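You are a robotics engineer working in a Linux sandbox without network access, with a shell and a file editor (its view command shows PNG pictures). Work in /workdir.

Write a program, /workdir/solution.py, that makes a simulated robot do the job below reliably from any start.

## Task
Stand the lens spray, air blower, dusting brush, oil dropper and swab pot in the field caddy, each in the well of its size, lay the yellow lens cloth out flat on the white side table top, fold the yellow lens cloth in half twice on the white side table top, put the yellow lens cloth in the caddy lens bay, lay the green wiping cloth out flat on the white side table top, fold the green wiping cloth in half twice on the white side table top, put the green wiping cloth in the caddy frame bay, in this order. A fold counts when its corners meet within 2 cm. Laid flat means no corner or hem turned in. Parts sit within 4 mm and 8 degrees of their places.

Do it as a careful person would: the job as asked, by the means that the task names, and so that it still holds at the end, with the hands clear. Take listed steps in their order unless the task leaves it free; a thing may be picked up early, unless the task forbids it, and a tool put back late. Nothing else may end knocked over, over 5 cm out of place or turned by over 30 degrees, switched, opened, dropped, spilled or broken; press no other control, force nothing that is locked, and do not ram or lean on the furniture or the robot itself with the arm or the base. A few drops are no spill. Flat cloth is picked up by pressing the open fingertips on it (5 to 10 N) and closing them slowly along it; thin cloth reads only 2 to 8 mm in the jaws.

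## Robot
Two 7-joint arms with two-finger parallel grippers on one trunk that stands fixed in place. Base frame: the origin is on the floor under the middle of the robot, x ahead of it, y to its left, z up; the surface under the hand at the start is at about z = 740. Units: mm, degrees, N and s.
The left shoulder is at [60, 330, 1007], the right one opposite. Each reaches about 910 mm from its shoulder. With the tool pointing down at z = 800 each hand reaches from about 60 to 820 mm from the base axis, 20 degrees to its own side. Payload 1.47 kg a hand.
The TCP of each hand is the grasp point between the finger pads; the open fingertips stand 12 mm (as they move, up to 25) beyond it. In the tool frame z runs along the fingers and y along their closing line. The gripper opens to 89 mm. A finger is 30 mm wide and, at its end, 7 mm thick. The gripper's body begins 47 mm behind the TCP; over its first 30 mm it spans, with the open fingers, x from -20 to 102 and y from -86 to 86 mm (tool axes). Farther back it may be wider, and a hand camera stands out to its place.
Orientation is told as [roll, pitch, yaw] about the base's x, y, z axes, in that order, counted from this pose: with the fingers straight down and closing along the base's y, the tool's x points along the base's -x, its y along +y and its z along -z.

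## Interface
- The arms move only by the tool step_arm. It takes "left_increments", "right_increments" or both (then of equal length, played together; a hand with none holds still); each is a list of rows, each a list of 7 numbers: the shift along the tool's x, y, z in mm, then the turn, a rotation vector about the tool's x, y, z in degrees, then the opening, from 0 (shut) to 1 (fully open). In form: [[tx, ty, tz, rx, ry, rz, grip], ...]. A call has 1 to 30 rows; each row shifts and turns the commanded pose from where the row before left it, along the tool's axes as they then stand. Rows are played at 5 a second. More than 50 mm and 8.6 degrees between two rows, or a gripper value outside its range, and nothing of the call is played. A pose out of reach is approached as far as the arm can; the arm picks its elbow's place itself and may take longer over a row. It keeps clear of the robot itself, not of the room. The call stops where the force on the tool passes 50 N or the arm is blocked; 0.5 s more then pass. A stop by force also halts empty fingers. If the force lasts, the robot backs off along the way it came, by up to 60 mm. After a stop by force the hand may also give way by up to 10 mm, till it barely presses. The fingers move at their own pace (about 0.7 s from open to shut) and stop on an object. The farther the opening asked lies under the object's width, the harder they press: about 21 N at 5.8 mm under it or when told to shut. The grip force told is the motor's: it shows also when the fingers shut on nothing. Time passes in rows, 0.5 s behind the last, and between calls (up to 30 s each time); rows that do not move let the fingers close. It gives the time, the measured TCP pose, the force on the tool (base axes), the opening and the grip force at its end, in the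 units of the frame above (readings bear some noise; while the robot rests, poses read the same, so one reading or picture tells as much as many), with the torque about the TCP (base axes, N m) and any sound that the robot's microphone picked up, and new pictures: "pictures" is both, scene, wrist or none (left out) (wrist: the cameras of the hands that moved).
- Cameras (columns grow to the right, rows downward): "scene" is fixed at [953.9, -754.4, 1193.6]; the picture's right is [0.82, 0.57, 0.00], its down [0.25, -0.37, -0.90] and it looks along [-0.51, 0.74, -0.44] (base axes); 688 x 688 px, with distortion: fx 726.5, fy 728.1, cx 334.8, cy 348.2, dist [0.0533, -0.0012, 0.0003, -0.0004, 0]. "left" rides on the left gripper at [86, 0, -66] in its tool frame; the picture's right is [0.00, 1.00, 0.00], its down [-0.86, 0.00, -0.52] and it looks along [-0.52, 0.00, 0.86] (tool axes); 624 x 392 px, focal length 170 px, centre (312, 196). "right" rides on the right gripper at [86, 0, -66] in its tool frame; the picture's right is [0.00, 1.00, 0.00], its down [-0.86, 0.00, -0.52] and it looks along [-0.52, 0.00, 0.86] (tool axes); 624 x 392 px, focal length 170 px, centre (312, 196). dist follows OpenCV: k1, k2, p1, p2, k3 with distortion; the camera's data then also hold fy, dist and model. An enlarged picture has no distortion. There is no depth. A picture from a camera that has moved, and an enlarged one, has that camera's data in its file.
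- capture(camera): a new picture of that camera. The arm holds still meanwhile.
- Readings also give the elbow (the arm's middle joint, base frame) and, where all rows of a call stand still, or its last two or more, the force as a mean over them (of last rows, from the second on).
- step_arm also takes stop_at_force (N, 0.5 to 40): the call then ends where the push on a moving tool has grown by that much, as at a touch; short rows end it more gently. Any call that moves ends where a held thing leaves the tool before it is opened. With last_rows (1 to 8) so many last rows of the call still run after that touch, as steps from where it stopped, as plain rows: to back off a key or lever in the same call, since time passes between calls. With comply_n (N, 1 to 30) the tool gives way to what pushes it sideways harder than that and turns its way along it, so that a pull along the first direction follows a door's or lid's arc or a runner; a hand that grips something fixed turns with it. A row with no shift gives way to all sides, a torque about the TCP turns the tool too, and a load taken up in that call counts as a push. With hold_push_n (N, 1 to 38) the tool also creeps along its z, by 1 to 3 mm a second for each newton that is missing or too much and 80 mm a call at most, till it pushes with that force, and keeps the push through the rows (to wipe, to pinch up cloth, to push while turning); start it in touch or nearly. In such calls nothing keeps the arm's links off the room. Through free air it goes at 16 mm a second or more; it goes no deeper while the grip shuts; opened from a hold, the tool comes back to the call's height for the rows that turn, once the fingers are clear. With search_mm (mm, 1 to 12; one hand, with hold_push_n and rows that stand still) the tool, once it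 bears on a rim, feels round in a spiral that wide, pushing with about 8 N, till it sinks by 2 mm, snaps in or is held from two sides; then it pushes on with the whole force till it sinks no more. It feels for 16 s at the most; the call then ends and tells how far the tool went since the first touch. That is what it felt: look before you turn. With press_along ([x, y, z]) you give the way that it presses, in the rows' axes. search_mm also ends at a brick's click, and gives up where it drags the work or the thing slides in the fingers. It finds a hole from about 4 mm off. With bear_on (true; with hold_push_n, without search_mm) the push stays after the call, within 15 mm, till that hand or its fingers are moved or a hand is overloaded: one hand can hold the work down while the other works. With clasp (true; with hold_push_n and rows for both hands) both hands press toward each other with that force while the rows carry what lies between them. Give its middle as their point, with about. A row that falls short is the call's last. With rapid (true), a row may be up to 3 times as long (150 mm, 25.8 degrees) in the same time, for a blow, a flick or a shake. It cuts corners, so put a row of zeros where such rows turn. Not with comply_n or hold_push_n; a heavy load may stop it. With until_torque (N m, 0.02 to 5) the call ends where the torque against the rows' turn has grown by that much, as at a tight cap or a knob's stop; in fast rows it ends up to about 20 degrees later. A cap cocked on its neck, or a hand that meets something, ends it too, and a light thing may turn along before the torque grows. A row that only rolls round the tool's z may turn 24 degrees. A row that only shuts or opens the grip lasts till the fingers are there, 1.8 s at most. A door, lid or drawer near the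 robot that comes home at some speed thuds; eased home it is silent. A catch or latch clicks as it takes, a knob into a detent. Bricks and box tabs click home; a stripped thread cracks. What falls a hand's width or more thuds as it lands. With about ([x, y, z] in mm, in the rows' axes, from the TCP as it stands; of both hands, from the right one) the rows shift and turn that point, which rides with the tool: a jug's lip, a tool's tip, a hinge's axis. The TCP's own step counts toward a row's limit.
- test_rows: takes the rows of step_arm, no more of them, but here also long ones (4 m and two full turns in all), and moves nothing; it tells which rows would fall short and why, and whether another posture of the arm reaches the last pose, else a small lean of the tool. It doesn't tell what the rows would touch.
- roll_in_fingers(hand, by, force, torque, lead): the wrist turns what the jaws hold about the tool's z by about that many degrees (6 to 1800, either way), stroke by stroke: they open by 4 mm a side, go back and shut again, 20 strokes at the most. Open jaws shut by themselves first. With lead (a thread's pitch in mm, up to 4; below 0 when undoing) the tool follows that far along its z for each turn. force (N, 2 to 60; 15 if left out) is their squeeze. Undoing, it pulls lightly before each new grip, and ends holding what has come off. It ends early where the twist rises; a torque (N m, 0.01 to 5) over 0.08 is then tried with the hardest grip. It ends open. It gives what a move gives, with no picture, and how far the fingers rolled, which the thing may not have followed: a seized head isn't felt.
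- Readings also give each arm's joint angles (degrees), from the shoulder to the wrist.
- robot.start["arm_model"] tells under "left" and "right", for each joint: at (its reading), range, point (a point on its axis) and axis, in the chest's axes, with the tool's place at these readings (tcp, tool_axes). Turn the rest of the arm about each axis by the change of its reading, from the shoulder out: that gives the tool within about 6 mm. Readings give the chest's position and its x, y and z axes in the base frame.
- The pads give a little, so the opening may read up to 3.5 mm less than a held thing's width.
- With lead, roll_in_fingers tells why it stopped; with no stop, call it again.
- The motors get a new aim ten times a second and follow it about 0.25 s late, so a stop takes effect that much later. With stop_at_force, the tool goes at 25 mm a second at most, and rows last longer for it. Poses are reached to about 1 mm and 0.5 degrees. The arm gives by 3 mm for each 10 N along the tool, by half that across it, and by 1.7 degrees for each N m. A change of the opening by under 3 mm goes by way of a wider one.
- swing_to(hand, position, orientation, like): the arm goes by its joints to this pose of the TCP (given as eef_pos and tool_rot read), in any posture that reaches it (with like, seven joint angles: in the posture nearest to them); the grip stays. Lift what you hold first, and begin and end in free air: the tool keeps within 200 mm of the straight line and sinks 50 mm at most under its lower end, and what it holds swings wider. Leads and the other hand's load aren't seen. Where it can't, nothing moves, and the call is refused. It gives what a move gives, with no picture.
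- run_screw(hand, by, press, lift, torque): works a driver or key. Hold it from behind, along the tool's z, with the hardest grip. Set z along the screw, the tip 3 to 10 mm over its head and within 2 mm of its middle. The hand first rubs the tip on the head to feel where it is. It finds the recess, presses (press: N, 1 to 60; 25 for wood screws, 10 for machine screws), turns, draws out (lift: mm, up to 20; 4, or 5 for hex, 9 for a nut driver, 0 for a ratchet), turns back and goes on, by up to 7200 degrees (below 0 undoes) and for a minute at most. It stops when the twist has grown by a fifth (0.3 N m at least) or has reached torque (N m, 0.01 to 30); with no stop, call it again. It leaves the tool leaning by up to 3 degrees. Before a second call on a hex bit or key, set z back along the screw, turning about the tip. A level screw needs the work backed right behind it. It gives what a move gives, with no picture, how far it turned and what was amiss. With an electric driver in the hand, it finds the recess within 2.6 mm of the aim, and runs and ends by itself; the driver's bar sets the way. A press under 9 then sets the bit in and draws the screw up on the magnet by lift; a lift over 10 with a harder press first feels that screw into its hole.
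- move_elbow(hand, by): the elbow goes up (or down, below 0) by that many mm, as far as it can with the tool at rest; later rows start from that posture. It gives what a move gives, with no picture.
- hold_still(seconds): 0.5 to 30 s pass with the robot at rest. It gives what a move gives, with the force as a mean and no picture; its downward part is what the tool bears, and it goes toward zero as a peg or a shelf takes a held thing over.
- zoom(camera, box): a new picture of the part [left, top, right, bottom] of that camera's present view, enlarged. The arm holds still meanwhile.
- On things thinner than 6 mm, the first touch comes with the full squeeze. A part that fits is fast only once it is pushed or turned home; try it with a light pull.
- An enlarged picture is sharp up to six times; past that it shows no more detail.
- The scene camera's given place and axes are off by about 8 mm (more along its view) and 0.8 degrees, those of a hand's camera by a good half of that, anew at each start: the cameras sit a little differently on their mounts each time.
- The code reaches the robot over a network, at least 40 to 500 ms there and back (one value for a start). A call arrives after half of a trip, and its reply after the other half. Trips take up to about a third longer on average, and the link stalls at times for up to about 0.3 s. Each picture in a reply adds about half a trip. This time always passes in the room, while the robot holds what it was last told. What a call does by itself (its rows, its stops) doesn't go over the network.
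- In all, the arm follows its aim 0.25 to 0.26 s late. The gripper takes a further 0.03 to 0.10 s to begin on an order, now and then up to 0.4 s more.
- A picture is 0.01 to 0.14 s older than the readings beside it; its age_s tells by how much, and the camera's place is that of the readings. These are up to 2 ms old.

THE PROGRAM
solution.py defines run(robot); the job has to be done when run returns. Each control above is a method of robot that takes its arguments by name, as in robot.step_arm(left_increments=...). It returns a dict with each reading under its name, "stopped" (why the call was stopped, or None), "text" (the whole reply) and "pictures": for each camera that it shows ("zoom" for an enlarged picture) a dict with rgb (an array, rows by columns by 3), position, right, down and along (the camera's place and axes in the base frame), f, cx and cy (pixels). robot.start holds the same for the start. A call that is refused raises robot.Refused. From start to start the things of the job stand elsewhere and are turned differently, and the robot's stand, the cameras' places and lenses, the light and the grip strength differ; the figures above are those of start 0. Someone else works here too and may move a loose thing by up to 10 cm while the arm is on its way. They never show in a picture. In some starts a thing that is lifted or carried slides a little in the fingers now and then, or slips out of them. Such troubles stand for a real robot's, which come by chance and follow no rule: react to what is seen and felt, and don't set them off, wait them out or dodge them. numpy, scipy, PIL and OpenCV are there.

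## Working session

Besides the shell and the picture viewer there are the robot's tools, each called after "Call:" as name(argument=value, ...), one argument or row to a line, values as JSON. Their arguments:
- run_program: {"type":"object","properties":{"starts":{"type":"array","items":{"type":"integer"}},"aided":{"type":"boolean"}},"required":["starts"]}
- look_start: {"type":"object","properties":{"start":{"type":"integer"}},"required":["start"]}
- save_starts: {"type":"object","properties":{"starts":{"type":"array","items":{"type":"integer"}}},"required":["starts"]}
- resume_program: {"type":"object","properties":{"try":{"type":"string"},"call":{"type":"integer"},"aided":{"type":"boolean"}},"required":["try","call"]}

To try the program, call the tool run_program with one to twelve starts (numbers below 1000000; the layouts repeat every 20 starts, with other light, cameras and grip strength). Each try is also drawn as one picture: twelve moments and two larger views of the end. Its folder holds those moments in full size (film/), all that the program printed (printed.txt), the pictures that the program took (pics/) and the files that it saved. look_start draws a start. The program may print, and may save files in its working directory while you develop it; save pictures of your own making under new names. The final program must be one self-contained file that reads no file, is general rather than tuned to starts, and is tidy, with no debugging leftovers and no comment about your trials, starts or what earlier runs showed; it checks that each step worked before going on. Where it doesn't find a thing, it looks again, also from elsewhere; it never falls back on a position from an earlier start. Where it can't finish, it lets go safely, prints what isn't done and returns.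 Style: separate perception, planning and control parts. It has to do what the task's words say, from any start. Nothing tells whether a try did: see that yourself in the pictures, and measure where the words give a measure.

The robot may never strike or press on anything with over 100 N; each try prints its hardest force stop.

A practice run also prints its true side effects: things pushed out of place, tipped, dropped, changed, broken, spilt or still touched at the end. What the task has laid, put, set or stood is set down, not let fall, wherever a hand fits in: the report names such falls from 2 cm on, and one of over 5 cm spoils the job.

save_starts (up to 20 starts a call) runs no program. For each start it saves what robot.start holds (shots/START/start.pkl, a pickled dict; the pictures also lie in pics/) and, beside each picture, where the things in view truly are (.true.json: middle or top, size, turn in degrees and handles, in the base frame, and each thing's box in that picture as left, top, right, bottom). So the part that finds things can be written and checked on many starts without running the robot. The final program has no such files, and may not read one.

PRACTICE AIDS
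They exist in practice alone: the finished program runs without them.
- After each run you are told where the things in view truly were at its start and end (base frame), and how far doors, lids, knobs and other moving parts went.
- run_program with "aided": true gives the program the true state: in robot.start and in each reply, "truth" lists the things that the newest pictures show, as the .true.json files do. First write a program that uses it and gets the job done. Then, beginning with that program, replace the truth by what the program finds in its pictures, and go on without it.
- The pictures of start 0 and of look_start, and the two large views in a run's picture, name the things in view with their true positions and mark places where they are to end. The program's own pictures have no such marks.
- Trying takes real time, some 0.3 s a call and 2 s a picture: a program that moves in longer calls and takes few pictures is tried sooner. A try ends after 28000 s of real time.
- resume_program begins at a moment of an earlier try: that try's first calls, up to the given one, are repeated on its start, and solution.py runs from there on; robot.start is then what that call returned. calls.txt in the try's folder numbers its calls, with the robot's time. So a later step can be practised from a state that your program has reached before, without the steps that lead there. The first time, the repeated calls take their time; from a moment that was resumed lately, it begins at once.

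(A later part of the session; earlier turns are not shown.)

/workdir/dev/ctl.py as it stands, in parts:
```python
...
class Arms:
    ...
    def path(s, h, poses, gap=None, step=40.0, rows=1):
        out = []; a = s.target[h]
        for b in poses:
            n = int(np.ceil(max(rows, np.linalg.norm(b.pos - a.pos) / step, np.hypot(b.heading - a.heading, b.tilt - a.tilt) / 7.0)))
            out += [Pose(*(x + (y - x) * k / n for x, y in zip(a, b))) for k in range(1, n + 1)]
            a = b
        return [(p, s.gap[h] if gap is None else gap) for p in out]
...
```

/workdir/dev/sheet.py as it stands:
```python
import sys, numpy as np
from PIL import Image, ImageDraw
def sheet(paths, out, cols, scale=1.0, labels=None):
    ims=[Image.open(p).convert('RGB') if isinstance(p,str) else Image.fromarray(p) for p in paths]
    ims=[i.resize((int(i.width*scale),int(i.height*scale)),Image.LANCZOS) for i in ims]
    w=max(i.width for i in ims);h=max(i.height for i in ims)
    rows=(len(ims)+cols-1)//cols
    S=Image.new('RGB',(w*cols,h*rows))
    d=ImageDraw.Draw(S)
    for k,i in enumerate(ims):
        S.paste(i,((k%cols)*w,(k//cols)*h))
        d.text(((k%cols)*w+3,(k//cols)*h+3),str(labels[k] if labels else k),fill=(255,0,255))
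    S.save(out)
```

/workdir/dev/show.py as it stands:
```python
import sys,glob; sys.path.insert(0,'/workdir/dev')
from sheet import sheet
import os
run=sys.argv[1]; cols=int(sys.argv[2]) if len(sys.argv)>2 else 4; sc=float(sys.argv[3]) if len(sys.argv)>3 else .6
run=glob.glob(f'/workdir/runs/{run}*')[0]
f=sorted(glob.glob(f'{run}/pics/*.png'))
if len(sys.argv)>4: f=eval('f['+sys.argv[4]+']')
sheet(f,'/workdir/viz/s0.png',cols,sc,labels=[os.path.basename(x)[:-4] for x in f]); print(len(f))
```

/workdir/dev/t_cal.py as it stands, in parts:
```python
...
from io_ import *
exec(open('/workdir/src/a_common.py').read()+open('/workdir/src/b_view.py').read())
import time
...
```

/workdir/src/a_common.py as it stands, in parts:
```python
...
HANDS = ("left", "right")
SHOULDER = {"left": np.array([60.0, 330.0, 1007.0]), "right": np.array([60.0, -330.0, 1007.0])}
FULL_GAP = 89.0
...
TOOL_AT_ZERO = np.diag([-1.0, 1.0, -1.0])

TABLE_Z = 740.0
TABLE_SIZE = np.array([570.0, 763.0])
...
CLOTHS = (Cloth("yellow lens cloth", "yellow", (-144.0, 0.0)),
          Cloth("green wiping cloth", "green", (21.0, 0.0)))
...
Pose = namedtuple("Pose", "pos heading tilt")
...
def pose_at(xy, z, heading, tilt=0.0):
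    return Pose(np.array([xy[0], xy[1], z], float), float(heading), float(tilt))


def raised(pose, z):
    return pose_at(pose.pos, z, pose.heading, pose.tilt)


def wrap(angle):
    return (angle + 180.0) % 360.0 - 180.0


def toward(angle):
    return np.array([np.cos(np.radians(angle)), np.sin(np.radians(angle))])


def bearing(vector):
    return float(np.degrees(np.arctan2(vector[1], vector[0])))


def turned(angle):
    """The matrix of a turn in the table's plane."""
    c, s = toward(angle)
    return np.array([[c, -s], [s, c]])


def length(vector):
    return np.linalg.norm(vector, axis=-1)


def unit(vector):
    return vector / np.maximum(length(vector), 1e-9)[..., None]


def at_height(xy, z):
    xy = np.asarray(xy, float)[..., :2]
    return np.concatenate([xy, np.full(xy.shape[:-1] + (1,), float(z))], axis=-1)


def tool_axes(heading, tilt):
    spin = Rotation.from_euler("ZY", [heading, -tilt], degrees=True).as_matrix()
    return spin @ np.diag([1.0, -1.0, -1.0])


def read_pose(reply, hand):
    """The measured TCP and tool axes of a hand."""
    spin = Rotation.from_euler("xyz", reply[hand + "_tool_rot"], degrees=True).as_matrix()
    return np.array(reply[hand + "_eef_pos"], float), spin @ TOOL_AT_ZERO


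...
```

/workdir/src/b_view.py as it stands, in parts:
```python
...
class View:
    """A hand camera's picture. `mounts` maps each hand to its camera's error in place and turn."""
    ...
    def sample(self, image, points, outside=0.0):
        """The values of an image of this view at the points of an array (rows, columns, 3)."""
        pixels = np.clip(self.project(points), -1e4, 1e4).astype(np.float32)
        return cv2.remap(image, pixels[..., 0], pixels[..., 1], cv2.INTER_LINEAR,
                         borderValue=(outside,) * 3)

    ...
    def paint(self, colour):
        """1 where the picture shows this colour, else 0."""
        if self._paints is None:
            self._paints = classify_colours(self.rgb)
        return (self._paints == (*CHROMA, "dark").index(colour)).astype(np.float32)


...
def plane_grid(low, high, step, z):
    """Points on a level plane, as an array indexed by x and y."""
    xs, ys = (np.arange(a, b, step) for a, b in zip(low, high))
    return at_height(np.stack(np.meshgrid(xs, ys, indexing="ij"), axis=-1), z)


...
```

View /workdir/viz/s0.png

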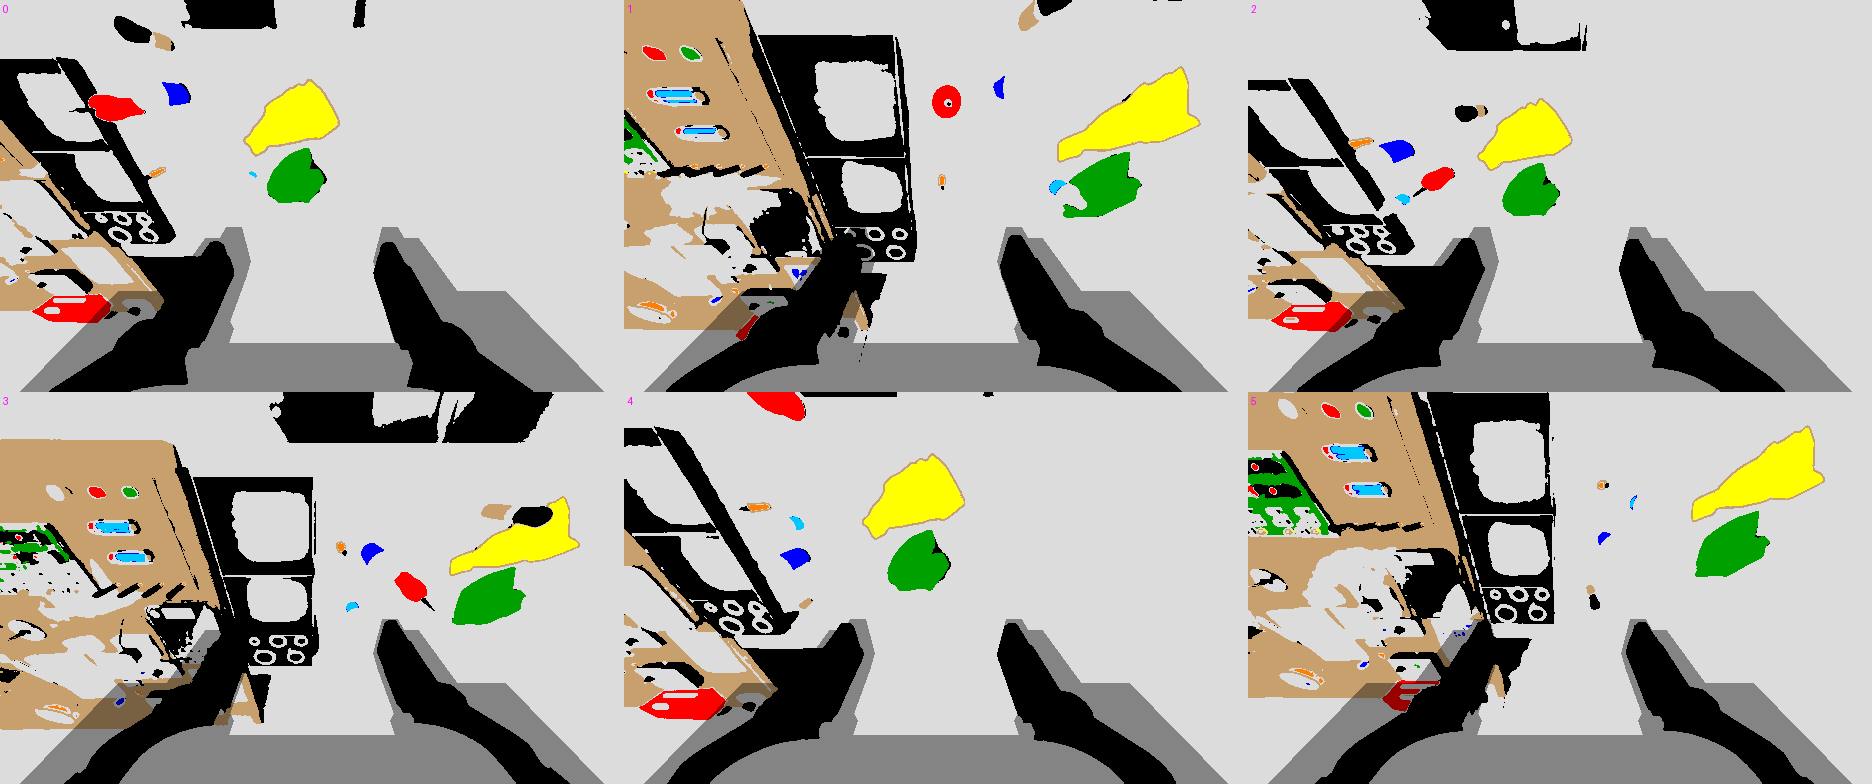

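```bash
cd /workdir; cat > src/f_arms.py <<'E'
# ======================================================================================
# Control: the arms
# ======================================================================================

ROW_SHIFT, ROW_TURN, ROWS_A_CALL = 48.0, 8.3, 30


class Arms:
    """Moves the hands from Pose to Pose and takes their cameras' pictures."""

    def __init__(self, robot):
        self.robot, self.reply = robot, robot.start
        self.mounts = {hand: np.zeros(6) for hand in HANDS}
        self.gap = {hand: FULL_GAP for hand in HANDS}
        self.aim, self.pose = {}, {}
        for hand in HANDS:
            self._take_reading(hand)

    def _take_reading(self, hand):
        """Goes on from where the hand is measured to be. The wrist joint tells the heading's lap."""
        pos, axes = self.aim[hand] = read_pose(self.reply, hand)
        wrist = self.reply[hand + "_joint angles"][6] * (1 if hand == "left" else -1)
        about = bearing(pos - SHOULDER[hand]) + wrist
        heading = about + wrap(bearing(axes[:, 1]) + 90.0 - about)
        self.pose[hand] = Pose(pos, heading, float(np.degrees(np.arctan2(axes[2, 0], -axes[2, 2]))))

    def _follow_reading(self, hand):
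        """Keeps the believed command near the readings, so that small misses don't add up."""
        (pos, axes), (read_pos, read_axes) = self.aim[hand], read_pose(self.reply, hand)
        turn = Rotation.from_matrix(axes.T @ read_axes).as_rotvec()
        if length(read_pos - pos) > 8.0 or length(turn) > np.radians(3.0):
            self._take_reading(hand)
        else:
            self.aim[hand] = (pos + 0.25 * (read_pos - pos),
                              axes @ Rotation.from_rotvec(0.25 * turn).as_matrix())

    def position(self, hand):
        return np.array(self.reply[hand + "_eef_pos"], float)

    def force(self, hand):
        return np.array(self.reply[hand + "_force"], float)

    def opening(self, hand):
        return float(self.reply[hand + "_finger_gap"])

    def play(self, tracks, **options):
        """Plays a list of (Pose, gap) for each hand, together. Gives the reason of a stop, if any."""
        count = max(len(track) for track in tracks.values())
        for first in range(0, count, ROWS_A_CALL):
            rows = {}
            for hand, track in tracks.items():
                pos, axes = self.aim[hand]
                rows[hand + "_increments"] = []
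                for index in range(first, min(count, first + ROWS_A_CALL)):
                    pose, gap = track[min(index, len(track) - 1)]
                    shift = axes.T @ (pose.pos - pos)
                    turn = Rotation.from_matrix(axes.T @ tool_axes(pose.heading, pose.tilt))
                    turn = turn.as_rotvec(degrees=True)
                    shift *= min(1.0, ROW_SHIFT / max(length(shift), 1e-9))
                    turn *= min(1.0, ROW_TURN / max(length(turn), 1e-9))
                    rows[hand + "_increments"].append(np.r_[shift, turn, gap / FULL_GAP].tolist())
                    pos = pos + axes @ shift
                    axes = axes @ Rotation.from_rotvec(turn, degrees=True).as_matrix()
                self.aim[hand], self.pose[hand], self.gap[hand] = (pos, axes), pose, gap
            self.reply = self.robot.step_arm(**rows, **options)
            for hand in tracks:
                if self.reply["stopped"] or "hold_push_n" in options:
                    self._take_reading(hand)
                else:
                    self._follow_reading(hand)
            if self.reply["stopped"]:
                return self.reply["stopped"]
        return None

    def follow(self, routes, gap=None, step=44.0, eased=False, rest=0, **options):
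        """Takes each hand through its list of poses, in step with the other one."""
        keys = np.array([[np.r_[pose.pos, pose.heading, pose.tilt] for pose in (self.pose[hand], *route)]
                         for hand, route in routes.items()])
        legs = np.diff(keys, axis=1)
        effort = np.maximum(length(legs[..., :3]) / step, length(legs[..., 3:]) / 7.8).max(axis=0)
        if eased:
            marks = np.r_[0.0, np.cumsum(effort + 1e-6)]
            count = int(np.ceil(marks[-1] * np.pi / 2))
            times = marks[-1] * (1 - np.cos(np.pi * np.arange(1, count + 1) / count)) / 2
        else:
            marks = np.r_[0.0, np.cumsum(np.maximum(np.ceil(effort), 1))]
            times = np.arange(1, marks[-1] + 1)
        times = np.r_[times, [marks[-1]] * rest]
        tracks = {}
        for hand, key in zip(routes, keys):
            states = np.array([np.interp(times, marks, column) for column in key.T]).T
            opening = self.gap[hand] if gap is None else gap
            tracks[hand] = [(Pose(state[:3], state[3], state[4]), opening) for state in states]
        return self.play(tracks, **options)

    def go(self, hand, *poses, **options):
        return self.follow({hand: poses}, **options)

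    def set_gaps(self, hands, gap, rows=1, **options):
        """Opens or shuts the fingers evenly over so many rows."""
        return self.play({hand: [(self.pose[hand], float(value))
                                 for value in np.linspace(self.gap[hand], gap, rows + 1)[1:]]
                          for hand in hands}, **options)

    def settle(self, hand, pose, within=0.4):
        """Works off the level miss that the joints' friction leaves."""
        for _ in range(4):
            pos, axes = read_pose(self.reply, hand)
            if length((pos - pose.pos)[:2]) < within:
                return
            self.aim[hand] = pose.pos + 0.7 * (pos - pose.pos), self.aim[hand][1]
            self.play({hand: [(pose, self.gap[hand])] * 2})

    def swing(self, hand, pose):
        """Goes to a pose by the joints, into the posture with the elbow straight up."""
        side, base = (-1 if hand == "left" else 1), bearing(pose.pos - SHOULDER[hand])
        spin = Rotation.from_matrix(tool_axes(pose.heading, pose.tilt) @ TOOL_AT_ZERO)
        self.reply = self.robot.swing_to(
            hand=hand, position=pose.pos.tolist(),
            orientation=spin.as_euler("xyz", degrees=True).tolist(),
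            like=[side * base, 0.0, 0.0, 105.0, 0.0, 75.0, side * (base - pose.heading)])
        self._take_reading(hand)

    def views(self):
        """The hand pictures that came with the last reply."""
        return [View(picture, hand, self.reply, self.mounts)
                for hand, picture in self.reply["pictures"].items() if hand in HANDS]

    def look(self, hand, points=None):
        """A new picture of a hand's camera, enlarged to frame the points if any are given."""
        if points is None:
            picture = self.robot.capture(camera=hand)["pictures"][hand]
        else:
            box = framing_box(*read_pose(self.reply, hand), points)
            picture = self.robot.zoom(camera=hand, box=box)["pictures"]["zoom"]
        return View(picture, hand, self.reply, self.mounts)


E
cat >> src/b_view.py <<'E'
def framing_box(tcp, axes, points):
    """The part of a hand camera's picture that shows these points."""
    seen = ((np.asarray(points, float) - tcp) @ axes - CAMERA_PLACE) @ CAMERA_AXES
    pixels = seen[:, :2] / np.maximum(seen[:, 2:], 10.0) * CAMERA_FOCAL + PICTURE_SIZE / 2
    low, high = np.clip([pixels.min(axis=0), pixels.max(axis=0)], 0, PICTURE_SIZE)
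    half = np.clip(((high - low + 16) / PICTURE_SIZE).max(), 1 / 5, 0.95) * PICTURE_SIZE / 2
    middle = np.clip((low + high) / 2, half, PICTURE_SIZE - half)
    return [int(round(value)) for value in np.r_[middle - half, middle + half]]


E
python3 - <<'E'
p='/workdir/src/a_common.py'; s=open(p).read()
s=s.replace('''TABLE_Z = 740.0''','''# The hand cameras, in tool axes.
CAMERA_PLACE = np.array([86.0, 0.0, -66.0])
CAMERA_AXES = np.array([[0.0, 1.0, 0.0], [-0.856, 0.0, -0.518], [-0.518, 0.0, 0.856]]).T
CAMERA_FOCAL, PICTURE_SIZE = 170.0, np.array([624.0, 392.0])

TABLE_Z = 740.0''')
open(p,'w').write(s)
E
cat > dev/lib.py <<'E'
import glob, time
for _f in sorted(glob.glob('/workdir/src/*.py')):
    exec(compile(open(_f).read(), _f, 'exec'))
np.set_printoptions(suppress=True,precision=2,linewidth=160)
E
cat > dev/cl1.py <<'E'
from lib import *
Y,G=CLOTHS
class Spy:
    """keeps the newest truth"""
    def __init__(s,robot): s.r=robot; s.start=robot.start; s.Refused=robot.Refused; s.T={}; s.note(robot.start); s.t0=time.time()
    def note(s,rep):
        for t in rep.get('truth',[]): s.T[t['name']]=t
        if 't' in rep: s.t=rep['t']
        if rep.get('stopped'): print('   stop:',rep['stopped'][:120])
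        for l in rep['text'].split('\n'):
            if not l.startswith(('left_','right_','chest','t:')) and 'joints allow' not in l and 'stopped in' not in l and 'times; it has' not in l and 'mean' not in l: print('   >',l[:200])
        return rep
    def __getattr__(s,n):
        return lambda **k: s.note(getattr(s.r,n)(**k))
def st(b,c,tag=''):
    t=b.robot.T[c.name]; print(tag,'t',b.robot.t,'real %d'%(time.time()-b.robot.t0),'open',t['lies_open'],'top',t['top_z'],[[int(v) for v in c] for c in t['own_corners']]); return t
def oc(b,c): return np.array(b.robot.T[c.name]['own_corners'])
def show(b,tag='',hands=HANDS):
    L=b.reply; print(tag,*[f"| {h[0]} {L[h+'_eef_pos']} F {L[h+'_force']} gap {L[h+'_finger_gap']} gf {L[h+'_gripper_force']}" for h in hands])
def zoom_at(b,p,half=200):
    c=b.scene; q=np.array(p)-c['position']; z=q@c['along']; u=c['cx']+c['f']*(q@c['right'])/z; v=c['cy']+c['f']*(q@c['down'])/z; w=half*c['f']/z
    w=min(w,343); u=np.clip(u,w,688-w); v=np.clip(v,w,688-w)
    return b.robot.zoom(camera='scene',box=[int(u-w),int(v-w),int(u+w),int(v+w)])
def mk(robot):
    r=Spy(robot); b=Arms(r); b.scene=robot.start.get('pictures',{}).get('scene') or r.capture(camera='scene')['pictures']['scene']; return b
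def near(h,xy,head,period=180):
    a=bearing(np.asarray(xy)[:2]-SHOULDER[h][:2]); return a+(head-a+period/2)%period-period/2
def overhead(b,h,xy,half=200,z=1030):
    head=bearing(np.asarray(xy)-SHOULDER[h][:2])*0
    p=pose_at(np.asarray(xy)-73*toward(head),z,head,10)
    b.go(h,raised(b.pose[h],max(b.pose[h].pos[2],860)),p,rest=1)
    return b.look(h,at_height(np.asarray(xy)+half*np.array([[1,1],[1,-1],[-1,1],[-1,-1]]),740))
def mask(v,c,xy,half=260):
    g=plane_grid(np.asarray(xy)-half,np.asarray(xy)+half,1.0,742); return v.sample(v.paint(c.colour),g)>.5,g
def inward(m,g,p,r=40):
    k=m&(length(g[...,:2]-p[:2])<r); return unit(g[k][:,:2].mean(0)-p[:2])
def pinch(b,grips,gap=24,push=7,n=5):
    hs=list(grips)
    b.follow({h:[raised(b.pose[h],max(b.pose[h].pos[2],840)),raised(p,840),raised(p,772)] for h,p in grips.items()},gap=gap)
    b.set_gaps(hs,gap,3,hold_push_n=push); show(b,'pressed',hs)
    b.play({h:[(b.pose[h],gap*max(0,1-(k+1)/n)) for k in range(n+2)] for h in hs},hold_push_n=push); show(b,'closed',hs)
def release(b,hs,gap=24):
    b.set_gaps(hs,gap,3); b.follow({h:[raised(b.pose[h],b.pose[h].pos[2]+60)] for h in hs},step=25)
E
cat > solution.py <<'E'
import sys; sys.path.insert(0,'/workdir/dev')
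from cl1 import *
def run(robot):
    b = mk(robot); h='left'
    b.swing(h,pose_at([430,250],1000,0,0))
    b.go('right',pose_at([400,-250],950,20,10),gap=24)
    pinch(b,{h:pose_at([472,230],0,45)},gap=26)
    b.go(h,pose_at([472,200],900,45),pose_at([620,60],1130,0,15),eased=True); st(b,Y,'hang'); show(b,'hang')
    b.go(h,pose_at([590,60],1040,0,15),pose_at([340,60],775,0,0),eased=True); 
    release(b,[h]); v=overhead(b,h,[470,60]); st(b,Y,'kite')
    m,g=mask(v,Y,[470,60]); C=oc(b,Y); c=C[np.argmax(C[:,0])]; u=inward(m,g,c)
    pinch(b,{h:pose_at(c[:2]+24*u,0,near(h,c,bearing(u)+90))})
    b.go(h,raised(b.pose[h],900),pose_at([660,60],1130,b.pose[h].heading,0),eased=True); st(b,Y,'hang'); show(b,'hang'); zoom_at(b,[660,60,950],220)
    b.go(h,pose_at([630,60],1060,b.pose[h].heading,0),pose_at([330,60],775,b.pose[h].heading,0),eased=True); 
    release(b,[h]); v=overhead(b,h,[470,60]); st(b,Y,'kite'); zoom_at(b,[470,60,750],200)
    print('.'*300)
E
```

```text
(no output)
```

Call:
resume_program(
  try="004_start5",
  call=80,
  aided=true,
)

```text
start 5: the program ran to its end; ended at 175 s after 23 calls; force stops 0; side effects: none; picture: runs/008_start5/film.png
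truly, at the start (base frame, mm): dusting brush middle [407.0, 149.0, 785.0], turned 146.0 degrees; lens spray middle [452.0, 12.0, 790.0], turned 65.0 degrees; oil dropper middle [306.0, -47.0, 772.0], turned -72.0 degrees; air blower middle [540.0, 40.0, 799.0], turned -49.0 degrees; swab pot middle [361.0, 44.0, 780.0], turned 62.0 degrees; yellow lens cloth middle [417.0, 313.0, 755.0], its own corners [[340.0, 347.0, 741.0], [391.0, 320.0, 741.0], [497.0, 216.0, 741.0], [355.0, 313.0, 760.0]], 27% lying open; white side table top top [560.0, 98.0, 740.0], turned -90.0 degrees; caddy lens bay top [394.0, -177.0, 744.0], turned -90.0 degrees; green wiping cloth middle [565.0, 322.0, 757.0], its own corners [[598.0, 371.0, 741.0], [621.0, 303.0, 742.0], [605.0, 305.0, 780.0], [471.0, 347.0, 741.0]], 26% lying open; caddy frame bay top [559.0, -177.0, 744.0], turned -90.0 degrees; field caddy middle [538.0, -177.0, 757.0], turned -90.0 degrees; stub aerial middle [495.0, -349.0, 795.0], turned -90.0 degrees; stub aerial middle [495.0, -393.0, 795.0], turned -90.0 degrees; green key cap middle [333.0, -365.0, 775.0], turned -90.0 degrees; round cell middle [435.0, -415.0, 781.0], turned -90.0 degrees; round cell middle [383.0, -415.0, 781.0], turned -90.0 degrees
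truly, at the end (base frame, mm): dusting brush middle [665.0, -118.0, 789.0], turned 101.0 degrees; lens spray middle [665.0, -178.0, 793.0], turned 35.0 degrees; oil dropper middle [665.0, -237.0, 776.0], turned -111.0 degrees; air blower middle [729.0, -134.0, 803.0], turned -90.0 degrees; swab pot middle [729.0, -220.0, 784.0], turned 22.0 degrees; yellow lens cloth middle [456.0, 60.0, 746.0], its own corners [[614.0, 88.0, 746.0], [507.0, 36.0, 741.0], [289.0, 21.0, 745.0], [438.0, 95.0, 743.0]], 43% lying open; white side table top top [560.0, 98.0, 740.0], turned -90.0 degrees; caddy lens bay top [394.0, -177.0, 744.0], turned -90.0 degrees; green wiping cloth middle [564.0, 322.0, 757.0], its own corners [[598.0, 371.0, 741.0], [621.0, 303.0, 742.0], [605.0, 305.0, 780.0], [471.0, 344.0, 741.0]], 26% lying open; caddy frame bay top [559.0, -177.0, 744.0], turned -90.0 degrees; stub aerial middle [495.0, -349.0, 795.0], turned -90.0 degrees; green key cap middle [333.0, -365.0, 775.0], turned -90.0 degrees; stub aerial middle [495.0, -393.0, 795.0], turned -90.0 degrees; round cell middle [383.0, -415.0, 781.0], turned -90.0 degrees; round cell middle [435.0, -415.0, 781.0], turned -90.0 degrees; cell holder middle [415.0, -415.0, 771.0], turned -90.0 degrees
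   > taken
pressed | l [471.5, 229.7, 766.9] F [0.0, -0.5, 5.1] gap 26.2 gf 1.1
closed | l [472.2, 229.7, 766.6] F [-1.2, 0.7, 8.0] gap 2.5 gf 4.8
hang t 141.1 real 98 open 0.13 top 1112.0 [[659, 92, 816], [594, 67, 864], [583, 3, 1084], [604, 103, 942]]
hang | l [619.2, 61.2, 1126.0] F [-0.7, -1.5, 0.3] gap 2.0 gf 4.2 | r [399.9, -250.7, 949.9] F [0.8, 0.1, 0.7] gap 23.5 gf 0.1
kite t 150.1 real 145 open 0.42 top 766.0 [[615, 90, 747], [507, 36, 741], [284, 22, 746], [436, 93, 743]]
pressed | l [593.1, 83.9, 766.3] F [-0.6, 1.2, 5.9] gap 24.2 gf 0.3
closed | l [593.8, 84.2, 765.7] F [0.1, 0.0, 7.2] gap 0.0 gf 0.7
   > left hand out of reach, approached as far as the arm can: row 11 (row 11: the arm is stretched; short by 13.0 mm and 0.0 degrees)
hang t 164.7 real 200 open 0.43 top 765.0 [[614, 88, 745], [507, 36, 741], [289, 19, 745], [438, 95, 743]]
hang | l [644.5, 64.0, 1073.8] F [1.1, -0.3, 0.3] gap 0.0 gf 0.0 | r [400.0, -250.8, 949.7] F [-0.5, -0.4, 0.1] gap 23.5 gf 0.1
kite t 174.4 real 230 open 0.43 top 765.0 [[614, 88, 746], [507, 36, 741], [289, 21, 745], [438, 95, 743]]
............................................................................................................................................................................................................................................................................................................
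```

```bash
cd /workdir; head -12 runs/008*/printed.txt | cut -c1-200; python3 dev/show.py 008 2 1 '1:'
```

```text
   > taken
pressed | l [471.5, 229.7, 766.9] F [0.0, -0.5, 5.1] gap 26.2 gf 1.1
closed | l [472.2, 229.7, 766.6] F [-1.2, 0.7, 8.0] gap 2.5 gf 4.8
hang t 141.1 real 98 open 0.13 top 1112.0 [[659, 92, 816], [594, 67, 864], [583, 3, 1084], [604, 103, 942]]
hang | l [619.2, 61.2, 1126.0] F [-0.7, -1.5, 0.3] gap 2.0 gf 4.2 | r [399.9, -250.7, 949.9] F [0.8, 0.1, 0.7] gap 23.5 gf 0.1
kite t 150.1 real 145 open 0.42 top 766.0 [[615, 90, 747], [507, 36, 741], [284, 22, 746], [436, 93, 743]]
pressed | l [593.1, 83.9, 766.3] F [-0.6, 1.2, 5.9] gap 24.2 gf 0.3
closed | l [593.8, 84.2, 765.7] F [0.1, 0.0, 7.2] gap 0.0 gf 0.7
   > left hand out of reach, approached as far as the arm can: row 11 (row 11: the arm is stretched; short by 13.0 mm and 0.0 degrees)
hang t 164.7 real 200 open 0.43 top 765.0 [[614, 88, 745], [507, 36, 741], [289, 19, 745], [438, 95, 743]]
hang | l [644.5, 64.0, 1073.8] F [1.1, -0.3, 0.3] gap 0.0 gf 0.0 | r [400.0, -250.8, 949.7] F [-0.5, -0.4, 0.1] gap 23.5 gf 0.1
kite t 174.4 real 230 open 0.43 top 765.0 [[614, 88, 746], [507, 36, 741], [289, 21, 745], [438, 95, 743]]
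4
```

View /workdir/viz/s0.png

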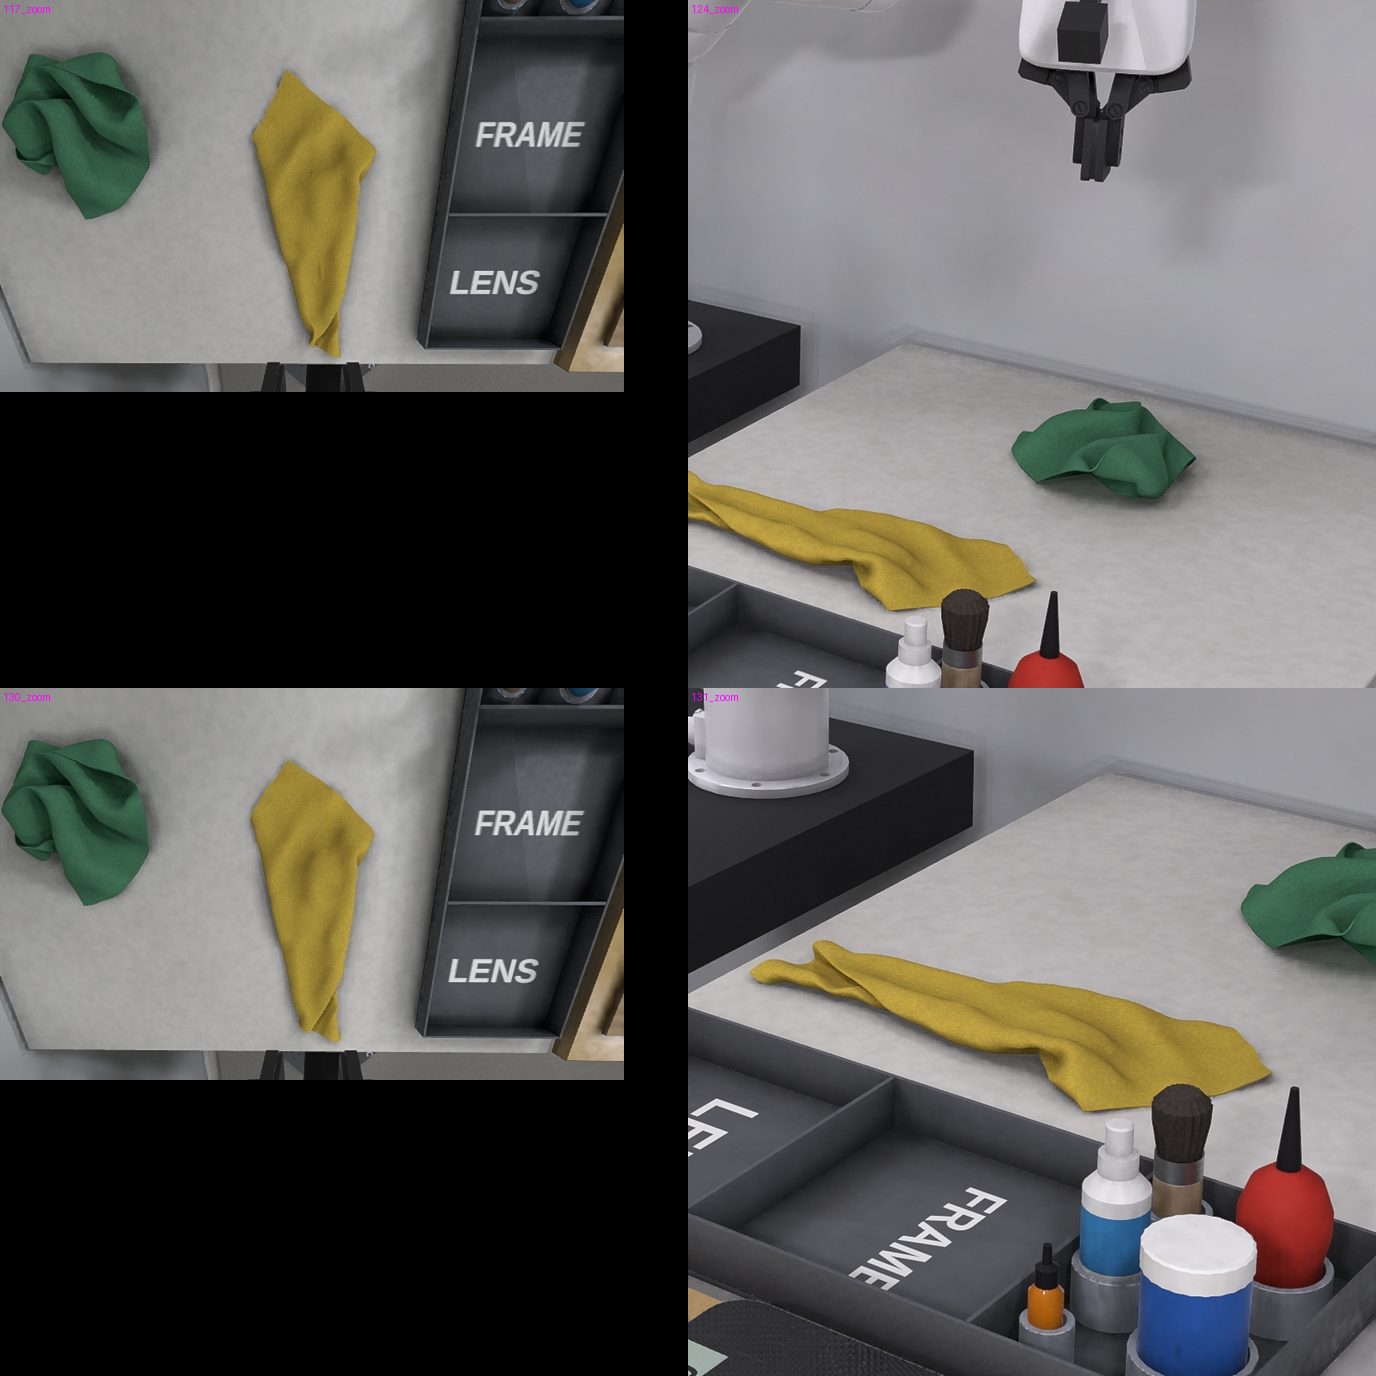

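```bash
cd /workdir; cat >> dev/cl1.py <<'E'
def outline(m,g):
    cs,_=cv2.findContours(m.astype(np.uint8),cv2.RETR_EXTERNAL,cv2.CHAIN_APPROX_NONE); c=max(cs,key=cv2.contourArea)
    poly=cv2.approxPolyDP(c,5,True)[:,0,::-1]+g[0,0,:2]; return poly
def pinch(b,grips,gap=34,push=7,n=7):
    hs=list(grips)
    b.follow({h:[raised(b.pose[h],max(b.pose[h].pos[2],840)),raised(p,840),raised(p,772)] for h,p in grips.items()},gap=gap)
    b.set_gaps(hs,gap,3,hold_push_n=push); show(b,'pressed',hs)
    b.play({h:[(b.pose[h],g) for g in [*np.linspace(gap,8,n)[1:],0,0,0]] for h in hs},hold_push_n=push); show(b,'closed',hs)
def lay_pair(b,pl,pr,ul,ur,body,mid_y,gap=34,inset=30,L=300,table_x=560):
    """pl,pr: corner for left/right hand; u: inward dirs; body: a point in the cloth"""
    P={'left':pl+inset*ul,'right':pr+inset*ur}; U={'left':ul,'right':ur}
    d=P['left']-P['right']; turn=wrap(90-bearing(d)); w=length(d); mid=(P['left']+P['right'])/2
    side=np.sign((turned(turn)@(body-mid))[0])
    H={h:near(h,P[h],bearing(U[h])+90+turn/2)-turn/2 for h in HANDS}
    print('pair',P,'turn',turn,'side',side,'w',w,H)
    pinch(b,{h:pose_at(P[h],0,H[h]) for h in HANDS},gap=gap)
    xe=table_x-(250 if side>0 else 250-L+50); x0=xe+side*(L+10)
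    def at(c,z,t): return {h:pose_at(np.array(c)+turned(t)@(P[h]-mid),z,H[h]+t) for h in HANDS}
    keys=[at(mid+(body-mid)*.5,900,turn*.2),at(mid+(np.array([x0,mid_y])-mid)*.7,760+L,turn*.6),at([x0,mid_y],770+L,turn)]
    b.follow({h:[k[h] for k in keys] for h in HANDS},eased=True); st(b,Y,'hang'); show(b,'hang'); zoom_at(b,[x0,mid_y,920],220)
    keys=[at([x0-side*10,mid_y],740+L,turn),at([xe,mid_y],772,turn)]
    b.follow({h:[k[h] for k in keys] for h in HANDS},eased=True); st(b,Y,'down'); zoom_at(b,[450,mid_y,780],220)
    release(b,HANDS,gap)
    b.go('right',raised(b.pose['right'],900),pose_at([400,-250],950,20,10))
    v=overhead(b,'left',[450,mid_y]); st(b,Y,'laid'); return v
E
cat > solution.py <<'E'
import sys; sys.path.insert(0,'/workdir/dev')
from cl1 import *
def run(robot):
    b = mk(robot); h='left'
    b.swing(h,pose_at([430,250],1000,0,0))
    b.go('right',pose_at([400,-250],950,20,10),gap=24)
    for seq in ([24,19.2,14.4,9.6,4.8,0,0,0],[0],[30,26.25,22.5,18.75,15,11.25,7.5,3.75,0,0,0],[30,20,10,0,0],[30,8,0,0]):
        b.play({'right':[(b.pose['right'],g) for g in seq]}); show(b,str(seq),['right'])
    pinch(b,{h:pose_at([472,230],0,45)},gap=26)
    b.go(h,pose_at([472,200],900,45),pose_at([620,60],1130,0,15),eased=True); st(b,Y,'hang'); show(b,'hang')
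    b.go(h,pose_at([590,60],1040,0,15),pose_at([360,60],775,0,0),eased=True); 
    release(b,[h]); v=overhead(b,h,[470,60]); st(b,Y,'kite')
    m,g=mask(v,Y,[470,60]); poly=outline(m,g); print(poly.tolist()); body=g[m][:,:2].mean(0)
    A=poly[np.argmin(poly[:,0])]; P=poly[np.argmin(poly[:,1]-.35*poly[:,0])]
    v=lay_pair(b,A,P,inward(m,g,A,50),inward(m,g,P),body,70,inset=32)
    print('.'*300)
E
```

```text
(no output)
```

Call:
resume_program(
  try="004_start5",
  call=80,
  aided=true,
)

```text
start 5: the program ran to its end; ended at 188 s after 29 calls; force stops 0; side effects: none; picture: runs/009_start5/film.png
truly, at the start (base frame, mm): dusting brush middle [407.0, 149.0, 785.0], turned 146.0 degrees; lens spray middle [452.0, 12.0, 790.0], turned 65.0 degrees; oil dropper middle [306.0, -47.0, 772.0], turned -72.0 degrees; air blower middle [540.0, 40.0, 799.0], turned -49.0 degrees; swab pot middle [361.0, 44.0, 780.0], turned 62.0 degrees; yellow lens cloth middle [417.0, 313.0, 755.0], its own corners [[340.0, 347.0, 741.0], [391.0, 320.0, 741.0], [497.0, 216.0, 741.0], [355.0, 313.0, 760.0]], 27% lying open; white side table top top [560.0, 98.0, 740.0], turned -90.0 degrees; caddy lens bay top [394.0, -177.0, 744.0], turned -90.0 degrees; green wiping cloth middle [565.0, 322.0, 757.0], its own corners [[598.0, 371.0, 741.0], [621.0, 303.0, 742.0], [605.0, 305.0, 780.0], [471.0, 347.0, 741.0]], 26% lying open; caddy frame bay top [559.0, -177.0, 744.0], turned -90.0 degrees; field caddy middle [538.0, -177.0, 757.0], turned -90.0 degrees; stub aerial middle [495.0, -349.0, 795.0], turned -90.0 degrees; stub aerial middle [495.0, -393.0, 795.0], turned -90.0 degrees; green key cap middle [333.0, -365.0, 775.0], turned -90.0 degrees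; round cell middle [435.0, -415.0, 781.0], turned -90.0 degrees; round cell middle [383.0, -415.0, 781.0], turned -90.0 degrees
truly, at the end (base frame, mm): dusting brush middle [665.0, -118.0, 789.0], turned 101.0 degrees; lens spray middle [665.0, -178.0, 793.0], turned 35.0 degrees; oil dropper middle [665.0, -237.0, 776.0], turned -111.0 degrees; air blower middle [729.0, -134.0, 803.0], turned -90.0 degrees; swab pot middle [729.0, -220.0, 784.0], turned 22.0 degrees; yellow lens cloth middle [361.0, 58.0, 745.0], its own corners [[395.0, -78.0, 741.0], [415.0, 0.0, 741.0], [281.0, 192.0, 741.0], [487.0, 114.0, 741.0]], 58% lying open; white side table top top [560.0, 98.0, 740.0], turned -90.0 degrees; caddy lens bay top [394.0, -177.0, 744.0], turned -90.0 degrees; green wiping cloth middle [564.0, 322.0, 757.0], its own corners [[598.0, 371.0, 741.0], [621.0, 303.0, 742.0], [605.0, 305.0, 780.0], [471.0, 341.0, 741.0]], 26% lying open; caddy frame bay top [559.0, -177.0, 744.0], turned -90.0 degrees; stub aerial middle [495.0, -349.0, 795.0], turned -90.0 degrees; green key cap middle [333.0, -365.0, 775.0], turned -90.0 degrees; stub aerial middle [495.0, -393.0, 795.0], turned -90.0 degrees; round cell middle [383.0, -415.0, 781.0], turned -90.0 degrees; round cell middle [435.0, -415.0, 781.0], turned -90.0 degrees; cell holder middle [415.0, -415.0, 771.0], turned -90.0 degrees
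   > taken
[24, 19.2, 14.4, 9.6, 4.8, 0, 0, 0] | r [399.5, -250.6, 949.1] F [0.3, -0.3, 0.4] gap 0.1 gf 23.0
[0] | r [399.5, -250.6, 949.1] F [-0.5, -0.3, -0.2] gap 0.1 gf 22.4
[30, 26.25, 22.5, 18.75, 15, 11.25, 7.5, 3.75, 0, 0, 0] | r [400.3, -249.7, 949.0] F [0.5, 0.1, 0.4] gap 0.1 gf 22.8
[30, 20, 10, 0, 0] | r [399.6, -250.1, 948.1] F [-0.2, -0.6, -0.9] gap 0.1 gf 22.3
[30, 8, 0, 0] | r [399.8, -250.3, 949.1] F [-0.3, 0.7, -1.2] gap 0.1 gf 22.0
pressed | l [473.2, 230.2, 767.0] F [-0.9, 0.0, 5.9] gap 25.9 gf 0.3
closed | l [473.9, 230.4, 766.5] F [-1.0, 0.0, 7.4] gap 1.5 gf 28.3
hang t 150.8 real 106 open 0.12 top 1107.0 [[665, 62, 817], [602, 71, 864], [600, 12, 1058], [590, 107, 949]]
hang | l [620.1, 59.7, 1125.4] F [-0.1, -0.9, -0.5] gap 1.5 gf 28.4 | r [399.8, -250.3, 949.1] F [-0.8, 0.8, 1.0] gap 0.1 gf 23.0
kite t 159.1 real 149 open 0.39 top 772.0 [[591, 95, 741], [518, 87, 741], [322, 6, 741], [431, 75, 741]]
[[325.0, 9.0], [441.0, 24.0], [493.0, 11.0], [555.0, -20.0], [607.0, 85.0], [563.0, 116.0], [458.0, 102.0], [317.0, 52.0]]
pair {'left': array([345.33,  37.13]), 'right': array([543.25,   9.77])} turn -82.12871567599115 side 1.0 w 199.79987168204642 {'left': 62.3047449208611, 'right': 21.53990009382491}
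pressed | l [345.6, 36.1, 766.6] F [-0.1, 0.8, 6.6] gap 34.8 gf 1.4 | r [544.8, 11.8, 766.2] F [-1.0, -0.2, 5.8] gap 34.2 gf 0.2
closed | l [346.3, 35.8, 766.7] F [0.3, -0.3, 8.7] gap 1.7 gf 25.4 | r [545.9, 11.3, 766.9] F [-0.2, -1.0, 7.6] gap 6.5 gf 3.2
hang t 175.6 real 262 open 0.21 top 1051.0 [[614, -80, 960], [612, 1, 921], [588, 186, 1041], [662, 130, 886]]
hang | l [621.2, 171.1, 1064.7] F [-0.2, 0.3, 0.0] gap 1.7 gf 25.5 | r [619.2, -31.5, 1064.6] F [-0.9, -0.2, 0.0] gap 1.7 gf 26.3
down t 179.6 real 300 open 0.56 top 764.0 [[396, -79, 741], [413, -3, 741], [276, 182, 743], [486, 113, 741]]
laid t 187.8 real 333 open 0.58 top 763.0 [[395, -78, 741], [415, 0, 741], [281, 192, 741], [487, 114, 741]]
............................................................................................................................................................................................................................................................................................................
```

```bash
cd /workdir; head -12 runs/009*/printed.txt | cut -c1-200; python3 dev/show.py 009 2 1 '1:'
```

```text
   > taken
[24, 19.2, 14.4, 9.6, 4.8, 0, 0, 0] | r [399.5, -250.6, 949.1] F [0.3, -0.3, 0.4] gap 0.1 gf 23.0
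[0] | r [399.5, -250.6, 949.1] F [-0.5, -0.3, -0.2] gap 0.1 gf 22.4
[30, 26.25, 22.5, 18.75, 15, 11.25, 7.5, 3.75, 0, 0, 0] | r [400.3, -249.7, 949.0] F [0.5, 0.1, 0.4] gap 0.1 gf 22.8
[30, 20, 10, 0, 0] | r [399.6, -250.1, 948.1] F [-0.2, -0.6, -0.9] gap 0.1 gf 22.3
[30, 8, 0, 0] | r [399.8, -250.3, 949.1] F [-0.3, 0.7, -1.2] gap 0.1 gf 22.0
pressed | l [473.2, 230.2, 767.0] F [-0.9, 0.0, 5.9] gap 25.9 gf 0.3
closed | l [473.9, 230.4, 766.5] F [-1.0, 0.0, 7.4] gap 1.5 gf 28.3
hang t 150.8 real 106 open 0.12 top 1107.0 [[665, 62, 817], [602, 71, 864], [600, 12, 1058], [590, 107, 949]]
hang | l [620.1, 59.7, 1125.4] F [-0.1, -0.9, -0.5] gap 1.5 gf 28.4 | r [399.8, -250.3, 949.1] F [-0.8, 0.8, 1.0] gap 0.1 gf 23.0
kite t 159.1 real 149 open 0.39 top 772.0 [[591, 95, 741], [518, 87, 741], [322, 6, 741], [431, 75, 741]]
[[325.0, 9.0], [441.0, 24.0], [493.0, 11.0], [555.0, -20.0], [607.0, 85.0], [563.0, 116.0], [458.0, 102.0], [317.0, 52.0]]
4
```

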